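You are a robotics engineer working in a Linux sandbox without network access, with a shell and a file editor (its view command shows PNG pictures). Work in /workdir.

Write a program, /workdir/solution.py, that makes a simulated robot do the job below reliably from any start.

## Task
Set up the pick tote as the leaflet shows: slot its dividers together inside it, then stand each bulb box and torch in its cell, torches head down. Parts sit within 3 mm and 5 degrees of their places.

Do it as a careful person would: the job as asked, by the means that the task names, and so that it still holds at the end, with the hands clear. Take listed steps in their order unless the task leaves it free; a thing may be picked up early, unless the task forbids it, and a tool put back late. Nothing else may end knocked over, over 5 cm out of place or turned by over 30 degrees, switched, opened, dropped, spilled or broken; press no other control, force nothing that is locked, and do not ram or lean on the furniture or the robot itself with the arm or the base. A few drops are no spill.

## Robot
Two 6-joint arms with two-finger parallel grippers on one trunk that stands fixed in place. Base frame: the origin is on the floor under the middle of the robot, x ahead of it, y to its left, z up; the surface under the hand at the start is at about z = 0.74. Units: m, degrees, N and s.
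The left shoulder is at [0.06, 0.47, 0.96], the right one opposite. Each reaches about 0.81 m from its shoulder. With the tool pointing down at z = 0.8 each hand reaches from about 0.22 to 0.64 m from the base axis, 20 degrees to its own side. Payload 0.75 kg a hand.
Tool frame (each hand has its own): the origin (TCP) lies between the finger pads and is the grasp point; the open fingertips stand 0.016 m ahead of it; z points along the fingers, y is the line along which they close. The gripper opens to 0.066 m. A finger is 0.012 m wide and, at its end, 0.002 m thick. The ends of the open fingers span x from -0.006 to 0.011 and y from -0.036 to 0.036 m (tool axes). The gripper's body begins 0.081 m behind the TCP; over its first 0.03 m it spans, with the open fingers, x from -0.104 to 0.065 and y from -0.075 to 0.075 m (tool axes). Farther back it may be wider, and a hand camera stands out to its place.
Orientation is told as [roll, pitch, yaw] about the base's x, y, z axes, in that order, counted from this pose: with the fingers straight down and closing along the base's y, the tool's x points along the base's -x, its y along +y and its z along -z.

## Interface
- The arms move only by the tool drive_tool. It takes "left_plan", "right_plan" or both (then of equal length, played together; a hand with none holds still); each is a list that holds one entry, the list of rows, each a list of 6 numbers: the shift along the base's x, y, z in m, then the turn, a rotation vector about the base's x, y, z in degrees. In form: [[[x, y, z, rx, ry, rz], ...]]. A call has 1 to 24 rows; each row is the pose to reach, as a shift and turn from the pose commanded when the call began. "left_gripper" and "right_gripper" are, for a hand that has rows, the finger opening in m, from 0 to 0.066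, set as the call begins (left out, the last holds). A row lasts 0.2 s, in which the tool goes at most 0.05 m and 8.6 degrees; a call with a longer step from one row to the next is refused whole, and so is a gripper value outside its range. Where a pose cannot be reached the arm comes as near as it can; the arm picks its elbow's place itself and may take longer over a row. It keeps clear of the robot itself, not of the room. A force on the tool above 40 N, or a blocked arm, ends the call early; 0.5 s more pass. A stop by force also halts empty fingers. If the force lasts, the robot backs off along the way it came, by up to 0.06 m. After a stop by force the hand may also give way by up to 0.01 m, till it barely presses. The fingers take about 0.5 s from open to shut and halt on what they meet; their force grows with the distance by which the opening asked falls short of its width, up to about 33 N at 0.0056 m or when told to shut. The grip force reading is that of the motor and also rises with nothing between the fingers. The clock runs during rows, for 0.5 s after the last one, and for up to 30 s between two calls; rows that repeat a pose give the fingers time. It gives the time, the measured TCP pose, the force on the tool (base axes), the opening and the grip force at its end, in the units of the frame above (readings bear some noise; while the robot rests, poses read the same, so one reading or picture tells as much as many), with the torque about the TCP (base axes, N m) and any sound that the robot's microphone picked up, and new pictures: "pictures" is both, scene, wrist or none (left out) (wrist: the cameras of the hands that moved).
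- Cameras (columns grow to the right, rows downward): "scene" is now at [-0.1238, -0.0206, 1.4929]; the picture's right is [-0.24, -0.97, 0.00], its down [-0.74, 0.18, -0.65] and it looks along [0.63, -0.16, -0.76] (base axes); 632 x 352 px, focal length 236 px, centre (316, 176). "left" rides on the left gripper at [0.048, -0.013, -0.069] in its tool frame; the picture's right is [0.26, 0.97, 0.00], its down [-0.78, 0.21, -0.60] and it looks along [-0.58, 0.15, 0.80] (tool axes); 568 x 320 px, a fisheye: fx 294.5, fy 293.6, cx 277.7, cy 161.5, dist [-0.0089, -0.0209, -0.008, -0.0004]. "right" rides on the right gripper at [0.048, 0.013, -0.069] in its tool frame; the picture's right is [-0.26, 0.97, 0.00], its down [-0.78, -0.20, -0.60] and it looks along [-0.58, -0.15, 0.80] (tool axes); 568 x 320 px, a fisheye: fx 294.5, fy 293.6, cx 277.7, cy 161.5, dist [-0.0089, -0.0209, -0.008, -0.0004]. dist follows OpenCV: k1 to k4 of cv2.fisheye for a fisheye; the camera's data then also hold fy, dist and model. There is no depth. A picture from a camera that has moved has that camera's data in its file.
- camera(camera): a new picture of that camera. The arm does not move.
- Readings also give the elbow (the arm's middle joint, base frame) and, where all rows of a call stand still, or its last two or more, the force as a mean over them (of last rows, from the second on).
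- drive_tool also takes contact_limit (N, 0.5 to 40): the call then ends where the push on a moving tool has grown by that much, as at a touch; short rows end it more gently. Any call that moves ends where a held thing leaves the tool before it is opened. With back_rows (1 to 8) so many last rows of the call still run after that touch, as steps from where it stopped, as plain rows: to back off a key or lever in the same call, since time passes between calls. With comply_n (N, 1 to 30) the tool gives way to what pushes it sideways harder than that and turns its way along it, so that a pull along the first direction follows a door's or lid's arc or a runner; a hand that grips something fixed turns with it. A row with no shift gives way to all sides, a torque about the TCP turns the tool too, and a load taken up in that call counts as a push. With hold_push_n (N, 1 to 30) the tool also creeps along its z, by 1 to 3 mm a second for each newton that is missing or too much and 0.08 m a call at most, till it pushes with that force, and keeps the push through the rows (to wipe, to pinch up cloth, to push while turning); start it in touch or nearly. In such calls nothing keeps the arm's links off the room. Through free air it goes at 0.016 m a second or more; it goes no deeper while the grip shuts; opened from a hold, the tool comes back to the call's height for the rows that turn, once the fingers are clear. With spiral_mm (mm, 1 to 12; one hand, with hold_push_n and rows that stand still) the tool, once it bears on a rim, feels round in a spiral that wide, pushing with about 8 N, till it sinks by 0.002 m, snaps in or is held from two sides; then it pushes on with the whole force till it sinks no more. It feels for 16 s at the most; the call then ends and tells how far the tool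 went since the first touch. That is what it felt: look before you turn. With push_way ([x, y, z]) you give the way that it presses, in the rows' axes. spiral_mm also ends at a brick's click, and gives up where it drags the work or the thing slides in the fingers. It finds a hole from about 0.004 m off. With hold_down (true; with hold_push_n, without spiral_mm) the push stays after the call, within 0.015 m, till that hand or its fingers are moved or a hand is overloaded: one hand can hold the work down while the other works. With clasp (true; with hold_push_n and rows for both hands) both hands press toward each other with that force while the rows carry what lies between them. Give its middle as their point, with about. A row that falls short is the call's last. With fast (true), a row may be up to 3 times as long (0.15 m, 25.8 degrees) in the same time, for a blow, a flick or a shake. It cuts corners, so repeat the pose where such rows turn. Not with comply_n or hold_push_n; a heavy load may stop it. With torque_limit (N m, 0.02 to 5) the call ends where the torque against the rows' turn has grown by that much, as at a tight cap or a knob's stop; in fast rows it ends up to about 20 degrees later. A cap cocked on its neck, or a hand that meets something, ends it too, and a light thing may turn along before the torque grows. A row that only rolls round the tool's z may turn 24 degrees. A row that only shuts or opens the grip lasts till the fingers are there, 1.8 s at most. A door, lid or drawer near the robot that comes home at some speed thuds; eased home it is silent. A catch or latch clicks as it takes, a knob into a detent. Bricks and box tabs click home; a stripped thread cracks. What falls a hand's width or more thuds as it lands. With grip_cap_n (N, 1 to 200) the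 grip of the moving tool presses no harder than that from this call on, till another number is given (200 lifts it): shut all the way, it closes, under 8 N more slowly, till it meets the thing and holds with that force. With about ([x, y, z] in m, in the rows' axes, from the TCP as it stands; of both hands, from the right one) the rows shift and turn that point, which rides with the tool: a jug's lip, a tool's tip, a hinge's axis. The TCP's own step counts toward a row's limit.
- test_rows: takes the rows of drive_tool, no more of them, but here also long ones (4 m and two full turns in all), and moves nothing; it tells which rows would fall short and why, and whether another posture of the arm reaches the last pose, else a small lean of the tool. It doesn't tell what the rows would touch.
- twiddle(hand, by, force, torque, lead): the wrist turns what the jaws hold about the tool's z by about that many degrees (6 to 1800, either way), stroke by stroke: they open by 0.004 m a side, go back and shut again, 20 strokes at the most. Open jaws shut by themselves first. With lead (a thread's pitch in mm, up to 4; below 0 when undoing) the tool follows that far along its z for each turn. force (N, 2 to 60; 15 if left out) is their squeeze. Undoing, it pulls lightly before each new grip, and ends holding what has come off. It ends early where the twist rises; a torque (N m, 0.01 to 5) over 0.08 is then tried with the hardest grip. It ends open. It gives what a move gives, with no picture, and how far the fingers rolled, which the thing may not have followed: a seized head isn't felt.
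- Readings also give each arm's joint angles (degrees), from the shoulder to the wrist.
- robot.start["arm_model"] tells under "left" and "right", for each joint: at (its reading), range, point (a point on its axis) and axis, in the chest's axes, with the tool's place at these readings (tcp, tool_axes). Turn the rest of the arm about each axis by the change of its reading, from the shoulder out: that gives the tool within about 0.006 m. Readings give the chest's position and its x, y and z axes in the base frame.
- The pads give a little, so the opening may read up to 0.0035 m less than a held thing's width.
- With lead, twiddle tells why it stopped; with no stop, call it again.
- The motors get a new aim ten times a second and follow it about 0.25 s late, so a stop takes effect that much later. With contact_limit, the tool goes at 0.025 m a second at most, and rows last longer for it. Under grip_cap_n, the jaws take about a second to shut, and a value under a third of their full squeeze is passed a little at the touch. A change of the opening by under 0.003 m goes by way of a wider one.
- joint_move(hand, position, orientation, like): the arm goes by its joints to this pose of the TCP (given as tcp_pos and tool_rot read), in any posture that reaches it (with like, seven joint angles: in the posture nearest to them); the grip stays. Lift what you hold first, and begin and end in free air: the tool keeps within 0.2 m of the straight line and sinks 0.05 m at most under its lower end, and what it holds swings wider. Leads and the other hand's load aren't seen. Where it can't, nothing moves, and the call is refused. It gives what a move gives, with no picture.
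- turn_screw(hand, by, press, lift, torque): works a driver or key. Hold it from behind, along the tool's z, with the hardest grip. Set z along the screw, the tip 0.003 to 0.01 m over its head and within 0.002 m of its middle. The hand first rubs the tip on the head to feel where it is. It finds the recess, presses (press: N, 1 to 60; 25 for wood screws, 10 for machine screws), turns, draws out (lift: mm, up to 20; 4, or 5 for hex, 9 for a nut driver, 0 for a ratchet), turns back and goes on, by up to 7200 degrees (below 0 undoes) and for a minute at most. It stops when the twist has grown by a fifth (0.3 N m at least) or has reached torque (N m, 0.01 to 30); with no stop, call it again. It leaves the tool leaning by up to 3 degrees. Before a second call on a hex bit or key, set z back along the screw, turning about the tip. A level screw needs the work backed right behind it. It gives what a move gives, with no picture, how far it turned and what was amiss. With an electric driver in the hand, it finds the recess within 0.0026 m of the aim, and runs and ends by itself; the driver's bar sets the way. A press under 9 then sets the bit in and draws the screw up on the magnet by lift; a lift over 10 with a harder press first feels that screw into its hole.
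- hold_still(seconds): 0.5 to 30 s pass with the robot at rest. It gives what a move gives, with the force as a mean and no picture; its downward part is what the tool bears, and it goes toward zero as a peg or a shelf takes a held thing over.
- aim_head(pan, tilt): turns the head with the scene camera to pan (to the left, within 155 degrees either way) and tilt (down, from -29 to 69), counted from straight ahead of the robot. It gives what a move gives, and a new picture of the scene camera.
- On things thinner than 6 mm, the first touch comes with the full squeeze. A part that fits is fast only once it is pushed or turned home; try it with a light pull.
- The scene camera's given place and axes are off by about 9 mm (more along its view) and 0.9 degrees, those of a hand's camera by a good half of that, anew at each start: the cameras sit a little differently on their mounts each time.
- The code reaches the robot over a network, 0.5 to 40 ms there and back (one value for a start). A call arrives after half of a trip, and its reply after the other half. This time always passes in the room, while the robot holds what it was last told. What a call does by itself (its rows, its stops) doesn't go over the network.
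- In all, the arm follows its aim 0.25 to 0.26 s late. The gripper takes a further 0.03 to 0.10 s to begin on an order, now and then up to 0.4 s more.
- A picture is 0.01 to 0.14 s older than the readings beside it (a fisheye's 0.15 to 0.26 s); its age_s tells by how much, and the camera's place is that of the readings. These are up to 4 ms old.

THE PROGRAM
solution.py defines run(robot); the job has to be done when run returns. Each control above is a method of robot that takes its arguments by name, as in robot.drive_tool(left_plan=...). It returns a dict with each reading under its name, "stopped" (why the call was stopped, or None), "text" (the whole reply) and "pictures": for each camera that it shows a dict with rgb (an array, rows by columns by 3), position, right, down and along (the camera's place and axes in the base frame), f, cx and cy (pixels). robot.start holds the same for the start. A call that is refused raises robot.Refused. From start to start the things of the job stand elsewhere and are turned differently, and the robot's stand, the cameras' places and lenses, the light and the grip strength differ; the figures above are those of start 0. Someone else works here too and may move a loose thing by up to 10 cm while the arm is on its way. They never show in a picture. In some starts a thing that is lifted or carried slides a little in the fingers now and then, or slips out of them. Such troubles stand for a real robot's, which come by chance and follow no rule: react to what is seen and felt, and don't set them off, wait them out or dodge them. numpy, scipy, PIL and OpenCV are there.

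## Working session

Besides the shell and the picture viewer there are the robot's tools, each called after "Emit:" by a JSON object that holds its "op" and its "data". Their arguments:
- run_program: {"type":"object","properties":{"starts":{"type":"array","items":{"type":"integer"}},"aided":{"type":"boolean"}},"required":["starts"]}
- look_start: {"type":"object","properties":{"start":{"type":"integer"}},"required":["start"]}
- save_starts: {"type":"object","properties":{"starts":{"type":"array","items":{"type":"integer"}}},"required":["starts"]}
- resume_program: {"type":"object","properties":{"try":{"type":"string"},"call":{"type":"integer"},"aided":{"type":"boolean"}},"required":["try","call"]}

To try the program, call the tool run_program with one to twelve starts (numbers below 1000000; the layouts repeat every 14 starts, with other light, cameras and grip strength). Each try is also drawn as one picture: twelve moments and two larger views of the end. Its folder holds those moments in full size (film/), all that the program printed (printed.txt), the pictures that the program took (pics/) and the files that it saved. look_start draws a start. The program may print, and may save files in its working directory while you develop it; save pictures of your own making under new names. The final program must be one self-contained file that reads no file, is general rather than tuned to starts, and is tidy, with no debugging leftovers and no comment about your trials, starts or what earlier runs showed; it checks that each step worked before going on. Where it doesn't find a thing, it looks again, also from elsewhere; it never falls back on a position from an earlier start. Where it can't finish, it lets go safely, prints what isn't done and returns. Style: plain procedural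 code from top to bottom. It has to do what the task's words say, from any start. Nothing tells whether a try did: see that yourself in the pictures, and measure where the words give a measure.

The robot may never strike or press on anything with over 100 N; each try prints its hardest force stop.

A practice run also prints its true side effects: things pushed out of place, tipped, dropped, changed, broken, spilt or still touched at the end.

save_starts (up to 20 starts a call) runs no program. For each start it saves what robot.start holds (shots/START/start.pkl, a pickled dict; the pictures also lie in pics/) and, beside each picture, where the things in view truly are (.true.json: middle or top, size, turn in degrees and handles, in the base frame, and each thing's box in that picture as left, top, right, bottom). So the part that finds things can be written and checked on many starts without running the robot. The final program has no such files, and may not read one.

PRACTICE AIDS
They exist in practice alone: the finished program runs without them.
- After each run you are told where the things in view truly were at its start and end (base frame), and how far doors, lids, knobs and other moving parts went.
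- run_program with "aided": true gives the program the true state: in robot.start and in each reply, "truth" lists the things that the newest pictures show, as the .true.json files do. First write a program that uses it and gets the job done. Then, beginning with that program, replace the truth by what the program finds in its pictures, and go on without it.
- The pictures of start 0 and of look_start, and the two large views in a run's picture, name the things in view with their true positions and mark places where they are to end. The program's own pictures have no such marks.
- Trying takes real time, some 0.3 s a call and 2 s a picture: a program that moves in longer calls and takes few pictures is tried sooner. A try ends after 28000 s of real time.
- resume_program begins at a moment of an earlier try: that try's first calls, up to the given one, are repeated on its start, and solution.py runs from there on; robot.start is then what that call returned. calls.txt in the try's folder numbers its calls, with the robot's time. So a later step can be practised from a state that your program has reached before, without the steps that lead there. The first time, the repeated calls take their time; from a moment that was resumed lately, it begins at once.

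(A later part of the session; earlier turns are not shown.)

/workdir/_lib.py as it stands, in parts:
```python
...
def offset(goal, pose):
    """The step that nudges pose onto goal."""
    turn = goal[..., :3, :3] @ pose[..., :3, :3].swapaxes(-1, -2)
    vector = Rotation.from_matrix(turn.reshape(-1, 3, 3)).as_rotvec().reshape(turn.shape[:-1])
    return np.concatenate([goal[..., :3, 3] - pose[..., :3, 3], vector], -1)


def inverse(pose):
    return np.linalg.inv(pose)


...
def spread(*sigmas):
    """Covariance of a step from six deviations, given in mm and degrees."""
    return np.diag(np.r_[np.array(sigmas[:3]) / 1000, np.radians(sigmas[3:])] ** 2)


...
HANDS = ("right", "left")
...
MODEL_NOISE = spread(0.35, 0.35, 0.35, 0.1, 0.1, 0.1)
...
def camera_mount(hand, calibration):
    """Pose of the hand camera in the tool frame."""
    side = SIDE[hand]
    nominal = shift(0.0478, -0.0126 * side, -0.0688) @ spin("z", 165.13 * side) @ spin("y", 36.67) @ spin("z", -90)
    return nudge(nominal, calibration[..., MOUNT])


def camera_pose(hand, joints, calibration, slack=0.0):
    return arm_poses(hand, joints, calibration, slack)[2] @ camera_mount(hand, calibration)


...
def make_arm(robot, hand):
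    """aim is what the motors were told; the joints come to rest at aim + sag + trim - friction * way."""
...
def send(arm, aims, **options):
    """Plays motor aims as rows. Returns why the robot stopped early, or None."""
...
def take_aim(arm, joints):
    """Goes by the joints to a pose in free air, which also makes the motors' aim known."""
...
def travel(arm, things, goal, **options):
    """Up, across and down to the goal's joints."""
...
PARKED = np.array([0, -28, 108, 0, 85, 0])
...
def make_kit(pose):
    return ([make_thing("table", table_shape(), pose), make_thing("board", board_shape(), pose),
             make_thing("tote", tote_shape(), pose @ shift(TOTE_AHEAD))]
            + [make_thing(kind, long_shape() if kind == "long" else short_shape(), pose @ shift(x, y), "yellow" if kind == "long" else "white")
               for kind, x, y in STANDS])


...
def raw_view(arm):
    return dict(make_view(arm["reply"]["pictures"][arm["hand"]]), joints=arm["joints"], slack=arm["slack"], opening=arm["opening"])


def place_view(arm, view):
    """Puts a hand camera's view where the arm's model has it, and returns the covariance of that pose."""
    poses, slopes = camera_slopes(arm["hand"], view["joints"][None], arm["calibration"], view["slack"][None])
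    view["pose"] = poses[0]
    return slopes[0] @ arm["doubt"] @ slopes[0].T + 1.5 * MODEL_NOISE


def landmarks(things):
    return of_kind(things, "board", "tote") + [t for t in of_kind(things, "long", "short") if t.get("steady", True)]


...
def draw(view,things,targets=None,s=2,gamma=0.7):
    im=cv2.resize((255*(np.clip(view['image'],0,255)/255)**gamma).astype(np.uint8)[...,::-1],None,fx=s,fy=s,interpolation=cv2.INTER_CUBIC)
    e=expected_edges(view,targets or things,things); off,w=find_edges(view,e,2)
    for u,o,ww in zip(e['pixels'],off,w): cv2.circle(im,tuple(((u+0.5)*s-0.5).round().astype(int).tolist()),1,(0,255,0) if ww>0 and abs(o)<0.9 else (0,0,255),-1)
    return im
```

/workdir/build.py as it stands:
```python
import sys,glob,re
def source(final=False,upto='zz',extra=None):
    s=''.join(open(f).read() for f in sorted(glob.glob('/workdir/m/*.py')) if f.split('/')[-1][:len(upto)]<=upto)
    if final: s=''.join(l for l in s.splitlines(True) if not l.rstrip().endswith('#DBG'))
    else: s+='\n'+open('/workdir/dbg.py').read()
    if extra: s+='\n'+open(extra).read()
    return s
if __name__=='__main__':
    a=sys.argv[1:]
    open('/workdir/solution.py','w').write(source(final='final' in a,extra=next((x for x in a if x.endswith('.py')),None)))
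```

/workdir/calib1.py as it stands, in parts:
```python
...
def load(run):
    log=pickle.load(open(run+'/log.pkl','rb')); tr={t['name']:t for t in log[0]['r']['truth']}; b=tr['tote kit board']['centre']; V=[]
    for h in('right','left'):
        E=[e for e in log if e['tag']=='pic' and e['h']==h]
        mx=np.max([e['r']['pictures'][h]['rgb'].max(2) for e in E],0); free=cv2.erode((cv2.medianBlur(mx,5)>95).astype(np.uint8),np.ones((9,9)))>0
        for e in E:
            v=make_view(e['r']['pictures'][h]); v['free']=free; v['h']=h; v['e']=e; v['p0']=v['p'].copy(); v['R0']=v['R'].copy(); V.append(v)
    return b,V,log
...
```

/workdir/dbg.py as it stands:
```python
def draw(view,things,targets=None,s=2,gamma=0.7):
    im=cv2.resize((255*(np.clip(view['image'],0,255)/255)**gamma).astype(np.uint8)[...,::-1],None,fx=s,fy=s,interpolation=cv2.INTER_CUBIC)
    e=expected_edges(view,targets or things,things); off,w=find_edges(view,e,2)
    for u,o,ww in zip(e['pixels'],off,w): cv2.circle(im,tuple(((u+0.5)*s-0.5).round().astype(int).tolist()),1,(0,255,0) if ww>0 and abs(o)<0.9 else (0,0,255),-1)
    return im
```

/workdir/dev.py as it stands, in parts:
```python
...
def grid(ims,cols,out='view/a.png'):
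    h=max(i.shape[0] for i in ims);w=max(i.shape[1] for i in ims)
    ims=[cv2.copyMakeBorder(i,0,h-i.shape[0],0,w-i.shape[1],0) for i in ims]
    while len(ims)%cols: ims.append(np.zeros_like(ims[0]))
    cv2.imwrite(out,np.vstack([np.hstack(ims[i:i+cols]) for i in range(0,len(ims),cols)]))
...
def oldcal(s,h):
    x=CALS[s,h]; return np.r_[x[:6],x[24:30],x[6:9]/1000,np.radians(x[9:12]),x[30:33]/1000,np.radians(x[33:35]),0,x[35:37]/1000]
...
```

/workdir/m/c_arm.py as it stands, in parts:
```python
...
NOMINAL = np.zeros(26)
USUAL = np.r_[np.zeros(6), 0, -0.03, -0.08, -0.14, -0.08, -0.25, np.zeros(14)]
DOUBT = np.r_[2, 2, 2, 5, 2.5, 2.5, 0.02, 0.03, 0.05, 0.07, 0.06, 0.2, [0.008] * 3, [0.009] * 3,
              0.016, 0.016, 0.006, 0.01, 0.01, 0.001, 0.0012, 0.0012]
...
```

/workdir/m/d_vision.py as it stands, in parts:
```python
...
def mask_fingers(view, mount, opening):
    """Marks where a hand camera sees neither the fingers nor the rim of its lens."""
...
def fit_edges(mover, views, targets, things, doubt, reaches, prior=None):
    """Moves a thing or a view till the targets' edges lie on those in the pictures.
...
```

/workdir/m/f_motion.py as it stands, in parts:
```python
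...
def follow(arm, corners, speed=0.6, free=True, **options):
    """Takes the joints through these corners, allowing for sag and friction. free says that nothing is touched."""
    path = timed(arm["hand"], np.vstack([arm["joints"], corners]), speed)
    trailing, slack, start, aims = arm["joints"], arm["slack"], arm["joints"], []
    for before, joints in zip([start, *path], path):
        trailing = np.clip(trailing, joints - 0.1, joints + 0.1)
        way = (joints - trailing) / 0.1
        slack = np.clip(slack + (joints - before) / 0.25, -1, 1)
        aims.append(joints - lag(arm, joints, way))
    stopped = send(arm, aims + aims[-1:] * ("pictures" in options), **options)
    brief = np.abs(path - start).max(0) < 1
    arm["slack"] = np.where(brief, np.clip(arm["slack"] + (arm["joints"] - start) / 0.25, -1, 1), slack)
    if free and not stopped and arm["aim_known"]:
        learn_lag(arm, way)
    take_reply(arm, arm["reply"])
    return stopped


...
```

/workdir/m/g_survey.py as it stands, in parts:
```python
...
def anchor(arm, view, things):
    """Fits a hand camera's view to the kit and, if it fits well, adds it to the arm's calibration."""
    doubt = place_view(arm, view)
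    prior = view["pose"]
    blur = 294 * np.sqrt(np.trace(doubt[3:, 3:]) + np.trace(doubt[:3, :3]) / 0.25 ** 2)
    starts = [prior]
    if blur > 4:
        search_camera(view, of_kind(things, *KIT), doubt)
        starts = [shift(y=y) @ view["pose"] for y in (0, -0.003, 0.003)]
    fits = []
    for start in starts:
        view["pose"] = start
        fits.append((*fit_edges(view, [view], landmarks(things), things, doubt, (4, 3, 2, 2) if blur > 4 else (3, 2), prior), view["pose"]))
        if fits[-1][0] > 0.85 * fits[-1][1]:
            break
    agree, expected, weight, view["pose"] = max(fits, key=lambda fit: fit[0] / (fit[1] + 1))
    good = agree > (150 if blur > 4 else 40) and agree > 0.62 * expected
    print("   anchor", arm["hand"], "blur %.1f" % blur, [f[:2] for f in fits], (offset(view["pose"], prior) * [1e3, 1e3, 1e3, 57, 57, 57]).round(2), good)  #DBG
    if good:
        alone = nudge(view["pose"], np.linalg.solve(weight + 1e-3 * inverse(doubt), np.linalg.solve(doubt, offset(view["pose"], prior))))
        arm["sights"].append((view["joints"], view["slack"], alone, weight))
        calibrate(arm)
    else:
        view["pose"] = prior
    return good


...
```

```bash
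cd /workdir && head -c 2500 runs/007_start0/printed.txt; cat runs/007_start0/calls.txt | cut -c1-150; cat > t5.py <<'EOF'
from dev import *
log=pickle.load(open(sys.argv[1]+'/log.pkl','rb'))
K=make_kit(log['kit']); ims=[]
for h in HANDS:
    for v in log[h]['views']:
        v['image']=v['image'].astype(np.float32); ims.append(draw(v,K,s=1))
ims.append(log['scene']['rgb'][...,::-1][:320,32:600])
grid(ims,3)
EOF
python3 t5.py runs/007_start0
```

```text
time_s: 1.6
left_tcp_pos: [0.336, 0.108, 1.0227]
left_tool_rot: [0.9, 0.8, -0.2]
left_contact_force: [-1.4, 1.4, -1.3]
left_moment: [0.0, -0.03, 0.01]
left_grip_width: 0.066
left_gripper_force: 0.0
left_joint angles: [52.6, 20.2, 0.0, 69.5, 0.1, 91.6, 52.4]
left_elbow: [0.1569, 0.343, 1.2211]
right_
[ 2.17104498e-01 -2.72295540e+01  1.08032304e+02 -2.43070924e-02
  8.52969190e+01  5.03954500e-01]
time_s: 3.3
left_tcp_pos: [0.3202, 0.4685, 1.1084]
left_tool_rot: [0.0, -14.0, 0.0]
left_contact_force: [4.2, -1.2, 3.5]
left_moment: [-0.05, 0.1, 0.06]
left_grip_width: 0.066
left_gripper_force: 0.1
left_joint angles: [0.5, -27.2, 0.0, 108.0, -0.1, 85.3, 0.4]
left_elbow: [-0.0242, 0.471, 1.254]
rig
[-4.05601797e-01 -2.72106144e+01  1.07976909e+02  9.84636310e-02
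  8.52340496e+01 -4.01734996e-01]
kit [ 0.4488 -0.0711  0.749 ] -0.27173829363171115 0.7082616426883034
leaflet [ 0.7209 -0.0638  0.74  ] -8.153693815030838 0.5732973497051002
gun [ 0.6722 -0.598   0.74  ] 4.314370456997831 0.19854685005839226
feeder [0.5735 0.4788 0.74  ] -4.78212436976602 0.3057056763770995
fingers right 156 156 [ 1.06  3.67 -1.02  0.14  0.1  -0.02]
   anchor right blur 60.9 [(316, 507), (305, 516), (412, 514)] [ 4.86 -0.81  2.73  5.39  9.28 -2.22] True
   anchor right blur 12.5 [(602, 726), (600, 726), (599, 726)] [-4.46 -6.05 -2.38  0.94 -1.27 -0.93] True
   anchor right blur 3.9 [(305, 370)] [ 0.26  0.76  0.11 -0.14 -0.28  0.21] True
   anchor right blur 2.7 [(147, 578)] [ 0.57  0.15 -0.17 -0.21 -0.02 -0.04] False
   anchor right blur 2.3 [(632, 706)] [-0.67 -0.46 -0.6  -0.42  0.2   0.13] True
   anchor right blur 3.0 [(26, 187)] [-0.36  0.17  0.29  0.01  0.08  0.08] False
   anchor right blur 3.1 [(213, 251)] [ 0.3   0.02 -0.32  0.3  -0.42 -0.17] True
   anchor right blur 2.5 [(414, 552)] [-0.34 -0.34  0.28 -0.18 -0.    0.44] True
   anchor right blur 2.4 [(106, 179)] [-1.3   0.3   0.26 -0.08  0.14  0.22] False
right True 50.63973665237427 52.1 [-3.195e+00 -1.880e-01 -7.200e-02  9.856e+00 -2.176e+00 -1.456e+00
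 -6.000e-03 -9.000e-03 -8.000e-02 -9.400e-02 -7.900e-02 -1.510e-01
  1.000e-03  4.000e-03 -1.000e-03  5.000e-03  3.000e-03  1.000e-03
 -3.000e-03 -0.000e+00 -1.000e-03  1.100e-02  1.000e-03 -0.000e+00
 -0.000e+00 -1.000e-03] [[ 0.06  0.25]
 [ 0.03  0.49]
 [-0.15  0.48]
 [-0.2   0.24]
 [ 0.13  0.19]
 [ 0.08  0.39]]
fingers left 155 156 [-2.3  -0.72  2.79  0.01 -0.41 -0.1 ]
   anchor left blur 62.0 [(444, 537), (443, 537), (444, 537)] [ 7.84 14.73 -1.66  1.7   1.16 -1.27] True
 1 1.6 s joint_move
2 3.3 s joint_move
3 4.5 s aim_head
4 10.8 s drive_tool
5 15.0 s drive_tool
6 19.1 s drive_tool
7 23.5 s drive_tool
8 27.6 s drive_tool
9 33.1 s drive_tool
10 38.1 s drive_tool
11 41.5 s drive_tool
12 44.6 s drive_tool
13 48.5 s drive_tool
14 52.1 s drive_tool
15 59.4 s drive_tool
16 64.8 s drive_tool
17 69.0 s drive_tool
18 73.2 s drive_tool
19 77.4 s drive_tool
20 81.5 s drive_tool
21 84.5 s drive_tool
22 89.8 s drive_tool
23 94.8 s drive_tool
24 98.2 s drive_tool
25 101.5 s drive_tool
26 108.3 s drive_tool
```

View /workdir/view/a.png

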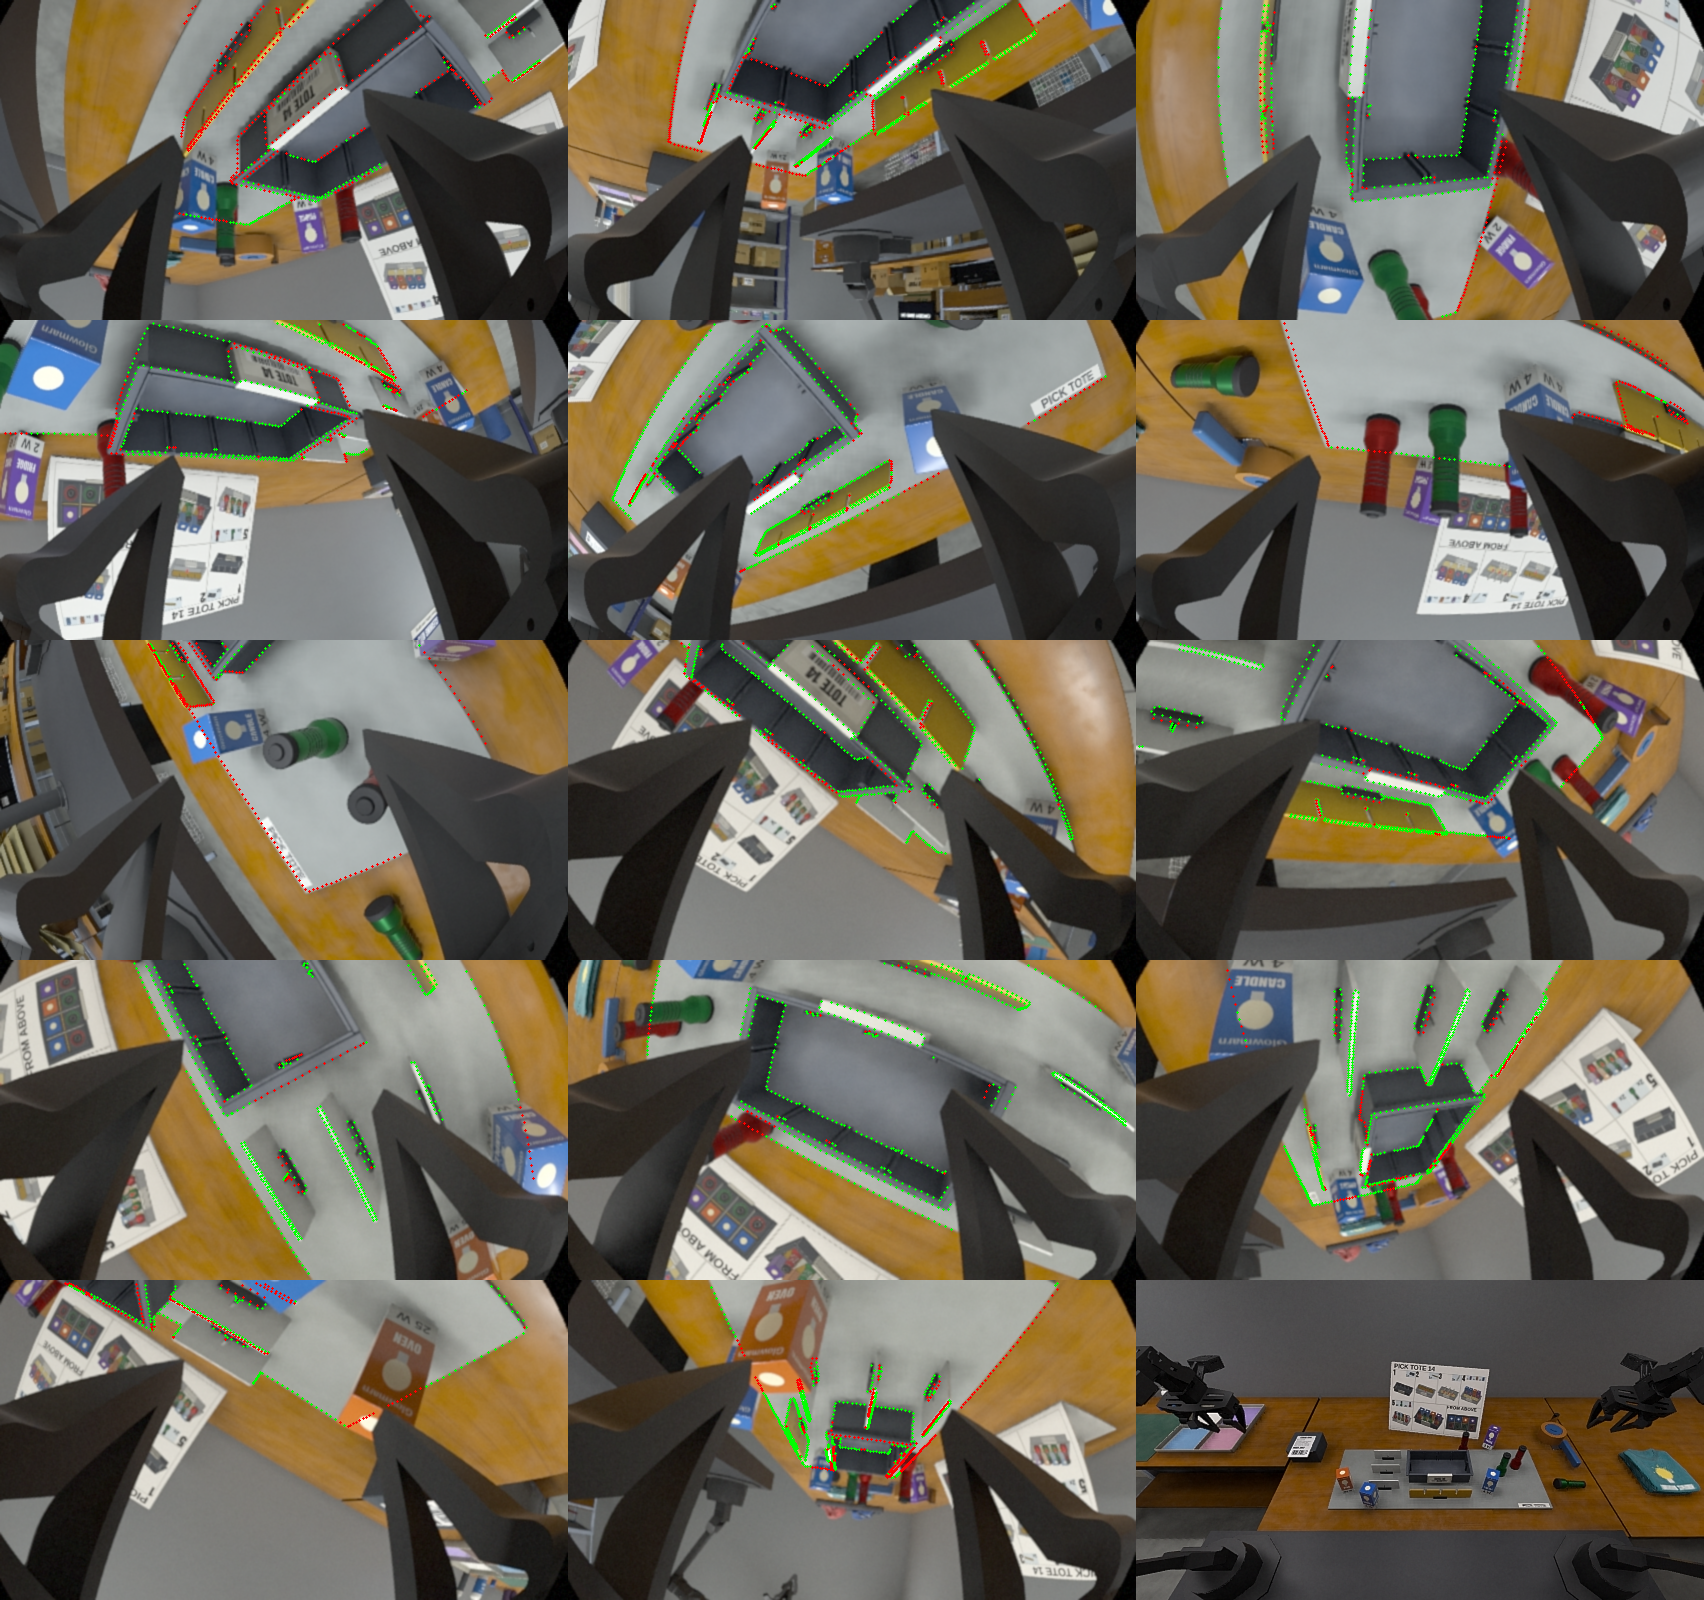

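```bash
cd /workdir && cat > t6.py <<'EOF'
from dev import *
log=pickle.load(open(sys.argv[1]+'/log.pkl','rb'))
K=make_kit(log['kit']); ims=[]
U=np.array([1e3,1e3,1e3,57.3,57.3,57.3])
for h in HANDS:
    arm=log[h]
    for v in arm['views']:
        v['image']=v['image'].astype(np.float32)
        p=v['pose']; a=fit_edges(v,[v],landmarks(K),K,spread(3,3,3,1,1,1),(5,4,3,2,2))
        print(h,v['joints'].round(1),v['slack'].round(1),a[:2],offset(v['pose'],p)*U, np.sqrt(np.diag(inverse(a[2])))*U)
    for j,s,seen,w in arm['sights']:
        e=offset(seen,camera_pose(h,j,arm['calibration'],s)); print('   sight',e*U,e@(w@inverse(np.eye(6)+MODEL_NOISE@w))@e)
    print(oldcal(0,h).round(3)); print(arm['calibration'].round(3))
EOF
python3 t6.py runs/007_start0; cat runs/007_start0/pics/005_right.json
```

```text
right [ 71.8  51.8  43.1 -32.6  98.  110.7] [ 1.   1.   1.  -0.2 -1.   1. ] (428, 525) [-0.03  0.02  0.02 -0.21  0.19 -0.29] [0.29 0.49 0.45 0.07 0.09 0.08]
right [  30.    51.2   37.2   18.8   97.6 -108.5] [-1.  -1.   1.   0.3 -1.  -1. ] (598, 726) [-0.22 -0.06 -0.4   0.24  0.03 -0.35] [0.51 0.42 0.5  0.08 0.1  0.07]
right [ 51.7  18.2  98.  -19.6  43.5 122.4] [ 1.  1.  1. -1. -1.  1.] (310, 364) [-0.12  0.67 -0.27 -0.19 -0.17  0.07] [0.48 0.6  0.38 0.12 0.13 0.09]
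right [ 44.8  -2.6 132.2  27.3  18.5 -38.3] [-1.  1.  1.  1. -1. -1.] (449, 549) [ 0.1  -0.61 -0.23 -0.   -0.09  0.33] [0.4  0.48 0.64 0.09 0.09 0.09]
right [  32.5   16.    88.1   -8.5   70.2 -125. ] [-1.   1.   1.  -1.  -1.   0.4] (641, 705) [ 0.04 -0.43 -0.27 -0.05  0.1   0.08] [0.6  0.38 0.52 0.09 0.13 0.05]
right [ 48.4 -24.8 159.1 -65.5  33.1  69.6] [ 1.  1.  1. -1. -1.  1.] (162, 187) [-0.59  0.14  0.24  0.23  0.15  0.69] [0.59 1.44 0.85 0.19 0.14 0.17]
right [  4.5  32.5  65.1  22.1  97.6 122.1] [-1.   1.   1.   0.4 -1.  -1. ] (207, 252) [ 0.61  1.87 -0.18 -0.1  -0.25  0.03] [1.44 1.98 0.95 0.23 0.24 0.2 ]
   sight [-0.27 -0.22  0.17 -0.12  0.12 -0.28] 10.431200493616483
   sight [-0.2  -0.05 -0.32  0.23  0.03 -0.35] 12.003922487935176
   sight [ 0.51  0.75  0.1  -0.19  0.    0.02] 2.7218071938255695
   sight [ 0.05 -0.43 -0.21 -0.04  0.09  0.08] 2.440381266856284
   sight [ 0.18  1.44 -0.38 -0.06 -0.24 -0.04] 9.983678076887331
   sight [ 0.04 -0.37 -0.08  0.01 -0.02  0.26] 4.426470243352077
[-3.15 -0.24  0.05 10.   -2.24 -1.23  0.   -0.02 -0.13 -0.23 -0.12 -0.49  0.    0.   -0.    0.    0.   -0.   -0.01 -0.01  0.    0.01  0.    0.   -0.   -0.  ]
[-3.19 -0.19 -0.07  9.86 -2.18 -1.46 -0.01 -0.01 -0.08 -0.09 -0.08 -0.15  0.    0.   -0.    0.01  0.    0.   -0.   -0.   -0.    0.01  0.   -0.   -0.   -0.  ]
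left [ -81.8   49.2   52.4   43.1   76.3 -123.7] [-1.  1.  1.  1. -1. -1.] (460, 541) [-0.    0.14  0.39 -0.06 -0.04 -0.06] [0.27 0.45 0.43 0.08 0.08 0.07]
left [-41.1  40.8  58.4 -18.1  61.6 123.8] [ 1.  1.  1. -1. -1.  1.] (474, 604) [-0.01  0.14 -0.98 -0.09  0.03  0.07] [0.32 0.35 0.51 0.09 0.11 0.05]
left [-45.5  26.9  81.6 -14.9  48.1 -80.2] [-1.  1.  1. -1. -1.  1.] (407, 463) [-0.58  0.51 -0.55 -0.11 -0.16 -0.04] [0.44 0.73 0.32 0.16 0.11 0.09]
left [-47.2  51.8  31.7 -23.9  84.4 -49.6] [-1. -1.  1. -1. -1.  1.] (444, 482) [ 0.11 -0.18  0.27  0.07  0.04 -0.09] [0.51 0.45 0.33 0.08 0.11 0.04]
left [-36.4   1.9 126.  -14.   21.6  70.7] [ 1.  1.  1. -1. -1.  1.] (621, 768) [ 0.    0.31  0.56  0.05  0.07 -0.05] [0.26 0.38 0.46 0.05 0.11 0.05]
left [ -62.    -4.3  137.1   65.    30.3 -127.4] [-1.  1.  1.  1. -1. -1.] (183, 319) [ 0.5  -0.6   0.58  0.04  0.22  0.2 ] [0.53 1.17 0.66 0.14 0.14 0.16]
left [ -0.6  17.7 104.8 -37.   69.  116.6] [ 1.  1.  1. -1. -1.  1.] (659, 857) [-0.52  1.1   1.82  0.03 -0.12  0.13] [0.43 0.82 0.44 0.06 0.09 0.04]
   sight [ 0.03  0.16  0.42 -0.07 -0.03 -0.06] 1.2963583109656693
   sight [-0.    0.12 -0.96 -0.09  0.03  0.07] 2.914457126565497
   sight [-0.32  0.21 -0.46 -0.04 -0.1   0.  ] 1.2244462471146493
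   sight [ 0.04 -0.13  0.19  0.05  0.02 -0.08] 0.8636301844313126
   sight [ 0.18  0.11  0.05 -0.    0.1  -0.05] 0.8162355720493658
   sight [-0.4   0.56  0.91 -0.04 -0.08  0.13] 4.9917652907409655
[ 0.39  0.43 -0.39 -1.39  0.28  2.4  -0.   -0.07 -0.15 -0.2  -0.13 -0.08 -0.   -0.    0.    0.   -0.01  0.    0.    0.    0.   -0.   -0.    0.   -0.   -0.  ]
[ 0.19  0.01 -0.08 -1.45  0.42  2.84  0.   -0.02 -0.08 -0.07 -0.08 -0.15 -0.   -0.    0.   -0.   -0.01 -0.    0.01  0.01 -0.   -0.   -0.    0.    0.   -0.  ]cat: runs/007_start0/pics/005_right.json: No such file or directory
```

```bash
cd /workdir && cat > x2.py <<'EOF'
import pickle,time
def run(robot):
    old=pickle.load(open('/workdir/runs/007_start0/log.pkl','rb'))
    arm=make_arm(robot,'right'); arm.update({k:old['right'][k] for k in('calibration','doubt','servo')}); arm['margin']=20
    things=make_kit(old['kit'])
    take_aim(arm,PARKED.astype(float))
    travel(arm,things,np.array([32.5,14,86,-8.5,70,-125.]),pictures='wrist')
    v=raw_view(arm); place_view(arm,v); mask_fingers(v,camera_mount('right',arm['calibration']),0.066); clear=v['clear']
    np.set_printoptions(precision=2,suppress=True,linewidth=200)
    aim0=arm['aim'].copy(); q0=arm['joints'].copy()
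    for d in [2,2.6,2.2,1.8,1.4,1.0,0.6,0.2,-1,-0.6,-0.2,0.2,0.6,1.0,1.4,-6,6,0]:
        send(arm,[aim0+d*np.array([0,0,0,1,1,1])]*2,pictures='wrist')
        v=raw_view(arm); v['clear']=clear; v['slack']=np.zeros(6); place_view(arm,v); p=v['pose']
        a=fit_edges(v,[v],landmarks(things),things,spread(2,2,2,1,1,1),(5,4,3,2,2))
        J=np.array([offset(camera_pose('right',v['joints']+0.01*e,arm['calibration']),p)/0.01 for e in np.eye(6)[3:]]).T
        x=np.linalg.solve(J.T@a[2]@J,J.T@a[2]@offset(v['pose'],p))
        print('%5.1f'%d,'read',(arm['joints']-q0)[3:],'true-read',x,'true',(arm['joints']-q0)[3:]+x,a[:2])
EOF
python3 build.py x2.py
```

```text
(no output)
```

Emit:
{"op": "run_program", "data": {"starts": [0]}}

```text
start 0: the program ran to its end; ended at 30 s after 21 calls; force stops 0; side effects: none; picture: runs/008_start0/film.png
truly, at the start (base frame, m): long divider middle [0.343, -0.08, 0.774], turned -90.0 degrees; short divider middle [0.383, 0.125, 0.774], turned -90.0 degrees; short divider middle [0.458, 0.125, 0.774], turned -90.0 degrees; short divider middle [0.533, 0.125, 0.774], turned -90.0 degrees; candle bulb box middle [0.379, -0.261, 0.796], turned 159.0 degrees; candle bulb box middle [0.32, 0.166, 0.796], turned -107.0 degrees; oven bulb box middle [0.385, 0.263, 0.796], turned -165.0 degrees; fridge bulb box middle [0.618, -0.317, 0.792], turned -123.0 degrees; red pocket torch middle [0.491, -0.394, 0.805], turned 166.0 degrees; green pocket torch middle [0.455, -0.326, 0.805], turned -179.0 degrees; green pocket torch middle [0.397, -0.579, 0.757], turned 155.0 degrees; red pocket torch middle [0.569, -0.191, 0.805], turned -176.0 degrees; pick tote middle [0.466, -0.08, 0.777], turned -90.0 degrees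; tote kit board middle [0.443, -0.08, 0.751], turned -90.0 degrees
truly, at the end (base frame, m): long divider middle [0.343, -0.08, 0.774], turned -90.0 degrees; short divider middle [0.383, 0.125, 0.774], turned -90.0 degrees; short divider middle [0.458, 0.125, 0.774], turned -90.0 degrees; short divider middle [0.533, 0.125, 0.774], turned -90.0 degrees; candle bulb box middle [0.379, -0.261, 0.796], turned 159.0 degrees; candle bulb box middle [0.32, 0.166, 0.796], turned -107.0 degrees; oven bulb box middle [0.385, 0.263, 0.796], turned -165.0 degrees; fridge bulb box middle [0.618, -0.317, 0.792], turned -123.0 degrees; red pocket torch middle [0.491, -0.394, 0.805], turned 166.0 degrees; green pocket torch middle [0.455, -0.326, 0.805], turned -179.0 degrees; green pocket torch middle [0.397, -0.579, 0.757], turned 155.0 degrees; red pocket torch middle [0.569, -0.191, 0.805], turned -176.0 degrees; pick tote middle [0.466, -0.08, 0.777], turned -90.0 degrees; tote kit board middle [0.443, -0.08, 0.751], turned -90.0 degrees; tote leaflet middle [0.785, -0.082, 0.873], turned -99.0 degrees
  2.0 read [1.57 2.15 1.29] true-read [-0.05 -0.07 -0.17] true [1.53 2.08 1.11] (670, 742)
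  2.6 read [2.38 2.69 1.97] true-read [ 0.05  0.04 -0.09] true [2.43 2.73 1.88] (662, 737)
  2.2 read [2.43 2.12 1.96] true-read [ 0.03  0.09 -0.07] true [2.46 2.21 1.89] (663, 739)
  1.8 read [2.18 1.96 1.54] true-read [ 0.05  0.05 -0.18] true [2.23 2.01 1.37] (659, 736)
  1.4 read [1.43 1.62 1.26] true-read [ 0.08  0.04 -0.12] true [1.51 1.66 1.13] (666, 744)
  1.0 read [1.15 1.27 0.88] true-read [ 0.1   0.29 -0.14] true [1.25 1.56 0.74] (663, 737)
  0.6 read [0.54 0.88 0.62] true-read [ 0.14  0.05 -0.16] true [0.68 0.93 0.46] (669, 742)
  0.2 read [0.39 0.1  0.24] true-read [ 0.03  0.07 -0.13] true [0.42 0.16 0.1 ] (667, 743)
 -1.0 read [-0.7  -0.71 -1.1 ] true-read [ 0.09  0.1  -0.1 ] true [-0.61 -0.62 -1.2 ] (666, 738)
 -0.6 read [-0.67 -0.81 -0.97] true-read [ 0.07  0.09 -0.18] true [-0.6  -0.72 -1.15] (666, 738)
 -0.2 read [-0.19 -0.46 -0.9 ] true-read [ 0.01  0.07 -0.13] true [-0.18 -0.39 -1.03] (667, 739)
  0.2 read [-0.04  0.27 -0.64] true-read [ 0.01  0.08 -0.15] true [-0.02  0.35 -0.79] (665, 734)
  0.6 read [ 0.68  0.67 -0.27] true-read [ 0.04  0.02 -0.13] true [ 0.72  0.68 -0.4 ] (662, 739)
  1.0 read [0.75 0.65 0.52] true-read [ 0.04  0.11 -0.31] true [0.79 0.77 0.21] (665, 742)
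  1.4 read [1.25 0.99 0.58] true-read [ 0.04  0.09 -0.1 ] true [1.28 1.08 0.48] (662, 739)
 -6.0 read [-5.77 -5.69 -6.05] true-read [ 0.16  0.29 -0.01] true [-5.6  -5.41 -6.06] (658, 731)
  6.0 read [5.91 6.23 5.33] true-read [-0.17 -0.17 -0.45] true [5.73 6.06 4.87] (656, 732)
  0.0 read [0.11 0.31 0.16] true-read [ 0.2   0.15 -0.1 ] true [0.32 0.46 0.07] (668, 740)
```

```bash
cd /workdir && cat runs/008_start0/printed.txt
```

```text
  2.0 read [1.57 2.15 1.29] true-read [-0.05 -0.07 -0.17] true [1.53 2.08 1.11] (670, 742)
  2.6 read [2.38 2.69 1.97] true-read [ 0.05  0.04 -0.09] true [2.43 2.73 1.88] (662, 737)
  2.2 read [2.43 2.12 1.96] true-read [ 0.03  0.09 -0.07] true [2.46 2.21 1.89] (663, 739)
  1.8 read [2.18 1.96 1.54] true-read [ 0.05  0.05 -0.18] true [2.23 2.01 1.37] (659, 736)
  1.4 read [1.43 1.62 1.26] true-read [ 0.08  0.04 -0.12] true [1.51 1.66 1.13] (666, 744)
  1.0 read [1.15 1.27 0.88] true-read [ 0.1   0.29 -0.14] true [1.25 1.56 0.74] (663, 737)
  0.6 read [0.54 0.88 0.62] true-read [ 0.14  0.05 -0.16] true [0.68 0.93 0.46] (669, 742)
  0.2 read [0.39 0.1  0.24] true-read [ 0.03  0.07 -0.13] true [0.42 0.16 0.1 ] (667, 743)
 -1.0 read [-0.7  -0.71 -1.1 ] true-read [ 0.09  0.1  -0.1 ] true [-0.61 -0.62 -1.2 ] (666, 738)
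 -0.6 read [-0.67 -0.81 -0.97] true-read [ 0.07  0.09 -0.18] true [-0.6  -0.72 -1.15] (666, 738)
 -0.2 read [-0.19 -0.46 -0.9 ] true-read [ 0.01  0.07 -0.13] true [-0.18 -0.39 -1.03] (667, 739)
  0.2 read [-0.04  0.27 -0.64] true-read [ 0.01  0.08 -0.15] true [-0.02  0.35 -0.79] (665, 734)
  0.6 read [ 0.68  0.67 -0.27] true-read [ 0.04  0.02 -0.13] true [ 0.72  0.68 -0.4 ] (662, 739)
  1.0 read [0.75 0.65 0.52] true-read [ 0.04  0.11 -0.31] true [0.79 0.77 0.21] (665, 742)
  1.4 read [1.25 0.99 0.58] true-read [ 0.04  0.09 -0.1 ] true [1.28 1.08 0.48] (662, 739)
 -6.0 read [-5.77 -5.69 -6.05] true-read [ 0.16  0.29 -0.01] true [-5.6  -5.41 -6.06] (658, 731)
  6.0 read [5.91 6.23 5.33] true-read [-0.17 -0.17 -0.45] true [5.73 6.06 4.87] (656, 732)
  0.0 read [0.11 0.31 0.16] true-read [ 0.2   0.15 -0.1 ] true [0.32 0.46 0.07] (668, 740)
```

```bash
cd /workdir && sed -i 's/aims\[-1:\] \* ("pictures" in options)/aims[-1:] * 5 * ("pictures" in options)/' m/f_motion.py && sed -i 's/USUAL = np.r_\[np.zeros(6), 0, -0.03, -0.08, -0.14, -0.08, -0.25, np.zeros(14)\]/USUAL = np.zeros(26)/; s/2.5, 2.5, 0.02, 0.03, 0.05, 0.07, 0.06, 0.2,/2.5, 2.5, 0.1, 0.1, 0.1, 0.1, 0.1, 0.1,/' m/c_arm.py && sed -i 's/(4, 3, 2, 2) if blur > 4 else (3, 2)/(5, 4, 3, 2, 2) if blur > 4 else (4, 3, 2)/' m/g_survey.py && python3 build.py x1.py
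```

```text
(no output)
```

Emit:
{"op": "run_program", "data": {"starts": [0,7]}}

```text
start 0: the program ran to its end; ended at 113 s after 30 calls; force stops 0; side effects: none; picture: runs/009_start0/film.png
truly, at the start (base frame, m): long divider middle [0.343, -0.08, 0.774], turned -90.0 degrees; short divider middle [0.383, 0.125, 0.774], turned -90.0 degrees; short divider middle [0.458, 0.125, 0.774], turned -90.0 degrees; short divider middle [0.533, 0.125, 0.774], turned -90.0 degrees; candle bulb box middle [0.379, -0.261, 0.796], turned 159.0 degrees; candle bulb box middle [0.32, 0.166, 0.796], turned -107.0 degrees; oven bulb box middle [0.385, 0.263, 0.796], turned -165.0 degrees; fridge bulb box middle [0.618, -0.317, 0.792], turned -123.0 degrees; red pocket torch middle [0.491, -0.394, 0.805], turned 166.0 degrees; green pocket torch middle [0.455, -0.326, 0.805], turned -179.0 degrees; green pocket torch middle [0.397, -0.579, 0.757], turned 155.0 degrees; red pocket torch middle [0.569, -0.191, 0.805], turned -176.0 degrees; pick tote middle [0.466, -0.08, 0.777], turned -90.0 degrees; tote kit board middle [0.443, -0.08, 0.751], turned -90.0 degrees
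truly, at the end (base frame, m): long divider middle [0.343, -0.08, 0.774], turned -90.0 degrees; short divider middle [0.383, 0.125, 0.774], turned -90.0 degrees; short divider middle [0.458, 0.125, 0.774], turned -90.0 degrees; short divider middle [0.533, 0.125, 0.774], turned -90.0 degrees; candle bulb box middle [0.379, -0.261, 0.796], turned 159.0 degrees; candle bulb box middle [0.32, 0.166, 0.796], turned -107.0 degrees; oven bulb box middle [0.385, 0.263, 0.796], turned -165.0 degrees; fridge bulb box middle [0.618, -0.317, 0.792], turned -123.0 degrees; red pocket torch middle [0.491, -0.394, 0.805], turned 166.0 degrees; green pocket torch middle [0.455, -0.326, 0.805], turned -179.0 degrees; green pocket torch middle [0.397, -0.579, 0.757], turned 155.0 degrees; red pocket torch middle [0.569, -0.191, 0.805], turned -176.0 degrees; shipping label middle [0.543, 0.465, 0.815], turned -90.0 degrees; label feeder middle [0.569, 0.465, 0.777], turned -90.0 degrees
38 0.5732973497051002
gun [ 0.6722 -0.598   0.74  ] 4.314370456997831 0.19854685005839226
feeder [0.5735 0.4788 0.74  ] -4.78212436976602 0.3057056763770995
fingers right 156 156 [ 1.12  3.63 -1.05  0.13  0.07 -0.04]
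   anchor right blur 60.9 [(415, 511), (414, 511), (415, 511)] [ 5.01 -0.86  3.49  5.36  9.51 -2.23] True
   anchor right blur 12.9 [(618, 725)] [-4.77 -6.6  -3.28  0.61 -1.21 -1.34] True
   anchor right blur 4.1 [(308, 377), (308, 377), (308, 377)] [ 0.7   1.52  0.09 -0.14 -0.28  0.25] True
   anchor right blur 2.8 [(136, 578)] [ 0.32  0.48 -0.32 -0.05  0.06  0.09] False
   anchor right blur 2.4 [(641, 706)] [-0.81 -0.08 -1.15 -0.26  0.37  0.23] True
   anchor right blur 3.1 [(32, 192)] [-0.06 -0.13 -0.24 -0.02 -0.   -0.01] False
   anchor right blur 3.3 [(199, 250)] [ 0.26  0.28  0.5   0.26 -0.44 -0.12] True
   anchor right blur 2.5 [(403, 548)] [-0.44 -0.15 -0.18 -0.07 -0.02  0.37] True
   anchor right blur 2.4 [(162, 189)] [-0.25  0.72 -0.76  0.09  0.12  0.35] True
right True 46.29906368255615 59.6 [-3.276e+00 -3.070e-01  1.230e-01  9.758e+00 -2.489e+00 -1.542e+00
 -1.600e-02  3.300e-02  0.000e+00  3.600e-02  4.000e-03 -6.000e-03
  1.000e-03  4.000e-03 -1.000e-03  4.000e-03  2.000e-03  1.000e-03
 -4.000e-03  1.000e-03  2.000e-03  1.100e-02  6.000e-03 -0.000e+00
 -1.000e-03 -0.000e+00] [[ 0.04  0.22]
 [ 0.02  0.56]
 [-0.08  0.41]
 [ 0.11  0.06]
 [-0.01  0.13]
 [-0.05  0.3 ]]
fingers left 156 156 [-2.41 -0.76  2.66 -0.   -0.31 -0.08]
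   anchor left blur 59.4 [(550, 678), (551, 677), (552, 677)] [ 8.07 14.48  0.58  1.1   1.52 -1.81] True
   anchor left blur 13.6 [(438, 580), (437, 580), (438, 580)] [ 0.98 -1.07  0.3  -0.59  0.07 -0.28] True
   anchor left blur 4.2 [(391, 459)] [-0.2   0.52 -0.25 -0.11 -0.18  0.02] True
   anchor left blur 2.8 [(522, 643)] [ 0.43  0.68 -0.12  0.03 -0.04  0.05] True
   anchor left blur 2.3 [(451, 486)] [ 0.45 -0.31  0.49  0.15 -0.09 -0.04] True
   anchor left blur 2.5 [(237, 360)] [ 0.45 -0.06  0.78 -0.16  0.04  0.03] True
   anchor left blur 2.2 [(532, 806)] [ 0.1  -0.45  0.47  0.02  0.11  0.07] True
left True 80.20839619636536 107.0 [ 2.560e-01  2.220e-01 -1.190e-01 -1.502e+00  2.930e-01  2.787e+00
 -4.000e-03  8.000e-03 -0.000e+00  1.000e-02 -0.000e+00  1.200e-02
 -2.000e-03 -1.000e-03  3.000e-03 -0.000e+00 -8.000e-03 -1.000e-03
  9.000e-03  1.200e-02 -0.000e+00 -3.000e-03 -3.000e-03  0.000e+00
 -0.000e+00 -1.000e-03] [[ 0.05  0.24]
 [ 0.17  0.59]
 [-0.03  0.37]
 [ 0.2   0.16]
 [-0.11  0.07]
 [-0.24  0.32]]

start 7: the program ran to its end; ended at 105 s after 26 calls; force stops 0; side effects: none; picture: runs/009_start7/film.png
truly, at the start (base frame, m): long divider middle [0.293, -0.13, 0.774], turned -90.0 degrees; short divider middle [0.333, 0.075, 0.774], turned -90.0 degrees; short divider middle [0.408, 0.075, 0.774], turned -90.0 degrees; short divider middle [0.483, 0.075, 0.774], turned -90.0 degrees; candle bulb box middle [0.59, -0.178, 0.761], turned -97.0 degrees; candle bulb box middle [0.303, 0.24, 0.796], turned -101.0 degrees; oven bulb box middle [0.395, 0.356, 0.761], turned -16.0 degrees; fridge bulb box middle [0.293, -0.427, 0.796], turned -23.0 degrees; red pocket torch middle [0.509, -0.624, 0.757], turned -5.0 degrees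; green pocket torch middle [0.604, -0.127, 0.772], turned -77.0 degrees; green pocket torch middle [0.326, -0.343, 0.805], turned 69.0 degrees; red pocket torch middle [0.589, -0.468, 0.796], turned -37.0 degrees; pick tote middle [0.416, -0.13, 0.777], turned -90.0 degrees; tote kit board middle [0.393, -0.13, 0.751], turned -90.0 degrees; shipping label middle [0.493, 0.415, 0.815], turned -90.0 degrees; label feeder middle [0.519, 0.415, 0.777], turned -90.0 degrees
truly, at the end (base frame, m): long divider middle [0.293, -0.13, 0.774], turned -90.0 degrees; short divider middle [0.333, 0.075, 0.774], turned -90.0 degrees; short divider middle [0.408, 0.075, 0.774], turned -90.0 degrees; short divider middle [0.483, 0.075, 0.774], turned -90.0 degrees; candle bulb box middle [0.59, -0.178, 0.761], turned -97.0 degrees; candle bulb box middle [0.303, 0.24, 0.796], turned -101.0 degrees; oven bulb box middle [0.395, 0.356, 0.761], turned -16.0 degrees; fridge bulb box middle [0.293, -0.427, 0.796], turned -23.0 degrees; red pocket torch middle [0.509, -0.624, 0.757], turned -5.0 degrees; green pocket torch middle [0.604, -0.127, 0.772], turned -77.0 degrees; green pocket torch middle [0.326, -0.343, 0.805], turned 69.0 degrees; red pocket torch middle [0.589, -0.468, 0.796], turned -37.0 degrees; shipping label middle [0.493, 0.415, 0.815], turned -90.0 degrees; label feeder middle [0.519, 0.415, 0.777], turned -90.0 degrees
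763e+02 -1.40372082e-01
  8.51909199e+01 -2.27582255e-01]
kit [ 0.4073 -0.1428  0.749 ] -0.8404854938675697 0.70344098181889
leaflet [ 0.7291 -0.2209  0.74  ] -20.40229898001209 0.5401967078878426
gun [ 0.6246 -0.6756  0.74  ] 4.346393095831676 0.2297898869378871
feeder [0.5381 0.4048 0.74  ] -9.162047949121241 0.31175475087912535
fingers right 156 156 [-10.6   -5.77  11.87   0.22   0.2    0.04]
   anchor right blur 60.0 [(314, 369)] [11.87 -2.6  -2.77  3.24 -3.15 -2.63] True
   anchor right blur 11.3 [(420, 537), (421, 537), (420, 537)] [-1.04 -1.67  0.74 -0.07  0.47  0.01] True
   anchor right blur 4.4 [(520, 577)] [-0.84 -0.34  0.44  0.07 -0.21 -0.  ] True
   anchor right blur 3.0 [(409, 555)] [ 1.14 -0.5   0.46  0.35 -0.05  0.16] True
   anchor right blur 3.5 [(237, 326)] [-0.2   0.59  0.02 -0.12 -0.08 -0.07] True
   anchor right blur 2.8 [(159, 198)] [ 0.12  0.78 -0.13  0.38  0.06 -0.03] True
   anchor right blur 2.2 [(294, 373)] [ 0.24  0.04 -0.06  0.07  0.05 -0.13] True
right True 43.57767415046692 53.5 [-6.850e-01  5.090e-01 -3.210e-01 -5.080e-01 -2.922e+00  3.984e+00
 -1.300e-02  1.000e-03 -1.000e-03  2.300e-02  5.000e-03  3.500e-02
 -1.100e-02 -6.000e-03  1.200e-02  4.000e-03  4.000e-03  1.000e-03
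 -1.000e-03 -8.000e-03  0.000e+00 -1.000e-03 -4.000e-03 -0.000e+00
 -0.000e+00 -0.000e+00] [[ 0.18  0.  ]
 [ 0.25  0.67]
 [-0.18  0.46]
 [-0.07  0.05]
 [ 0.05  0.17]
 [ 0.13  0.22]]
fingers left 156 156 [-1.01  2.49  7.21 -0.3  -0.15  0.18]
   anchor left blur 63.7 [(495, 640), (496, 640), (495, 640)] [  6.53 -10.5    2.25  -1.44   1.26  -3.37] True
   anchor left blur 12.8 [(376, 483), (377, 483), (377, 483)] [ 0.37  0.3  -1.44  0.3   0.31  0.42] True
   anchor left blur 4.7 [(589, 668)] [ 0.26 -0.73  0.28 -0.09 -0.13 -0.02] True
   anchor left blur 2.3 [(550, 660)] [ 0.54 -0.03 -0.51 -0.02 -0.02 -0.01] True
   anchor left blur 2.4 [(616, 682)] [-0.79 -0.26 -0.35 -0.05 -0.05 -0.1 ] True
   anchor left blur 2.6 [(356, 491)] [-0.23  0.17  0.78  0.02 -0.06 -0.09] True
   anchor left blur 2.1 [(412, 531)] [ 0.14  0.27 -0.24  0.08  0.04 -0.04] True
left True 77.07581734657288 98.8 [-2.310e-01 -1.740e-01  4.600e-02 -1.869e+00 -2.444e+00  2.098e+00
  1.600e-02  6.000e-03  0.000e+00 -2.400e-02  4.000e-03 -4.200e-02
 -1.000e-03  3.000e-03  7.000e-03 -4.000e-03 -2.000e-03  4.000e-03
  1.500e-02 -5.000e-03  1.000e-03  1.000e-03  3.000e-03 -0.000e+00
 -0.000e+00 -1.000e-03] [[-0.09  0.21]
 [ 0.21  0.82]
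 [-0.02  0.44]
 [ 0.3   0.17]
 [-0.08  0.12]
 [-0.36  0.36]]
```

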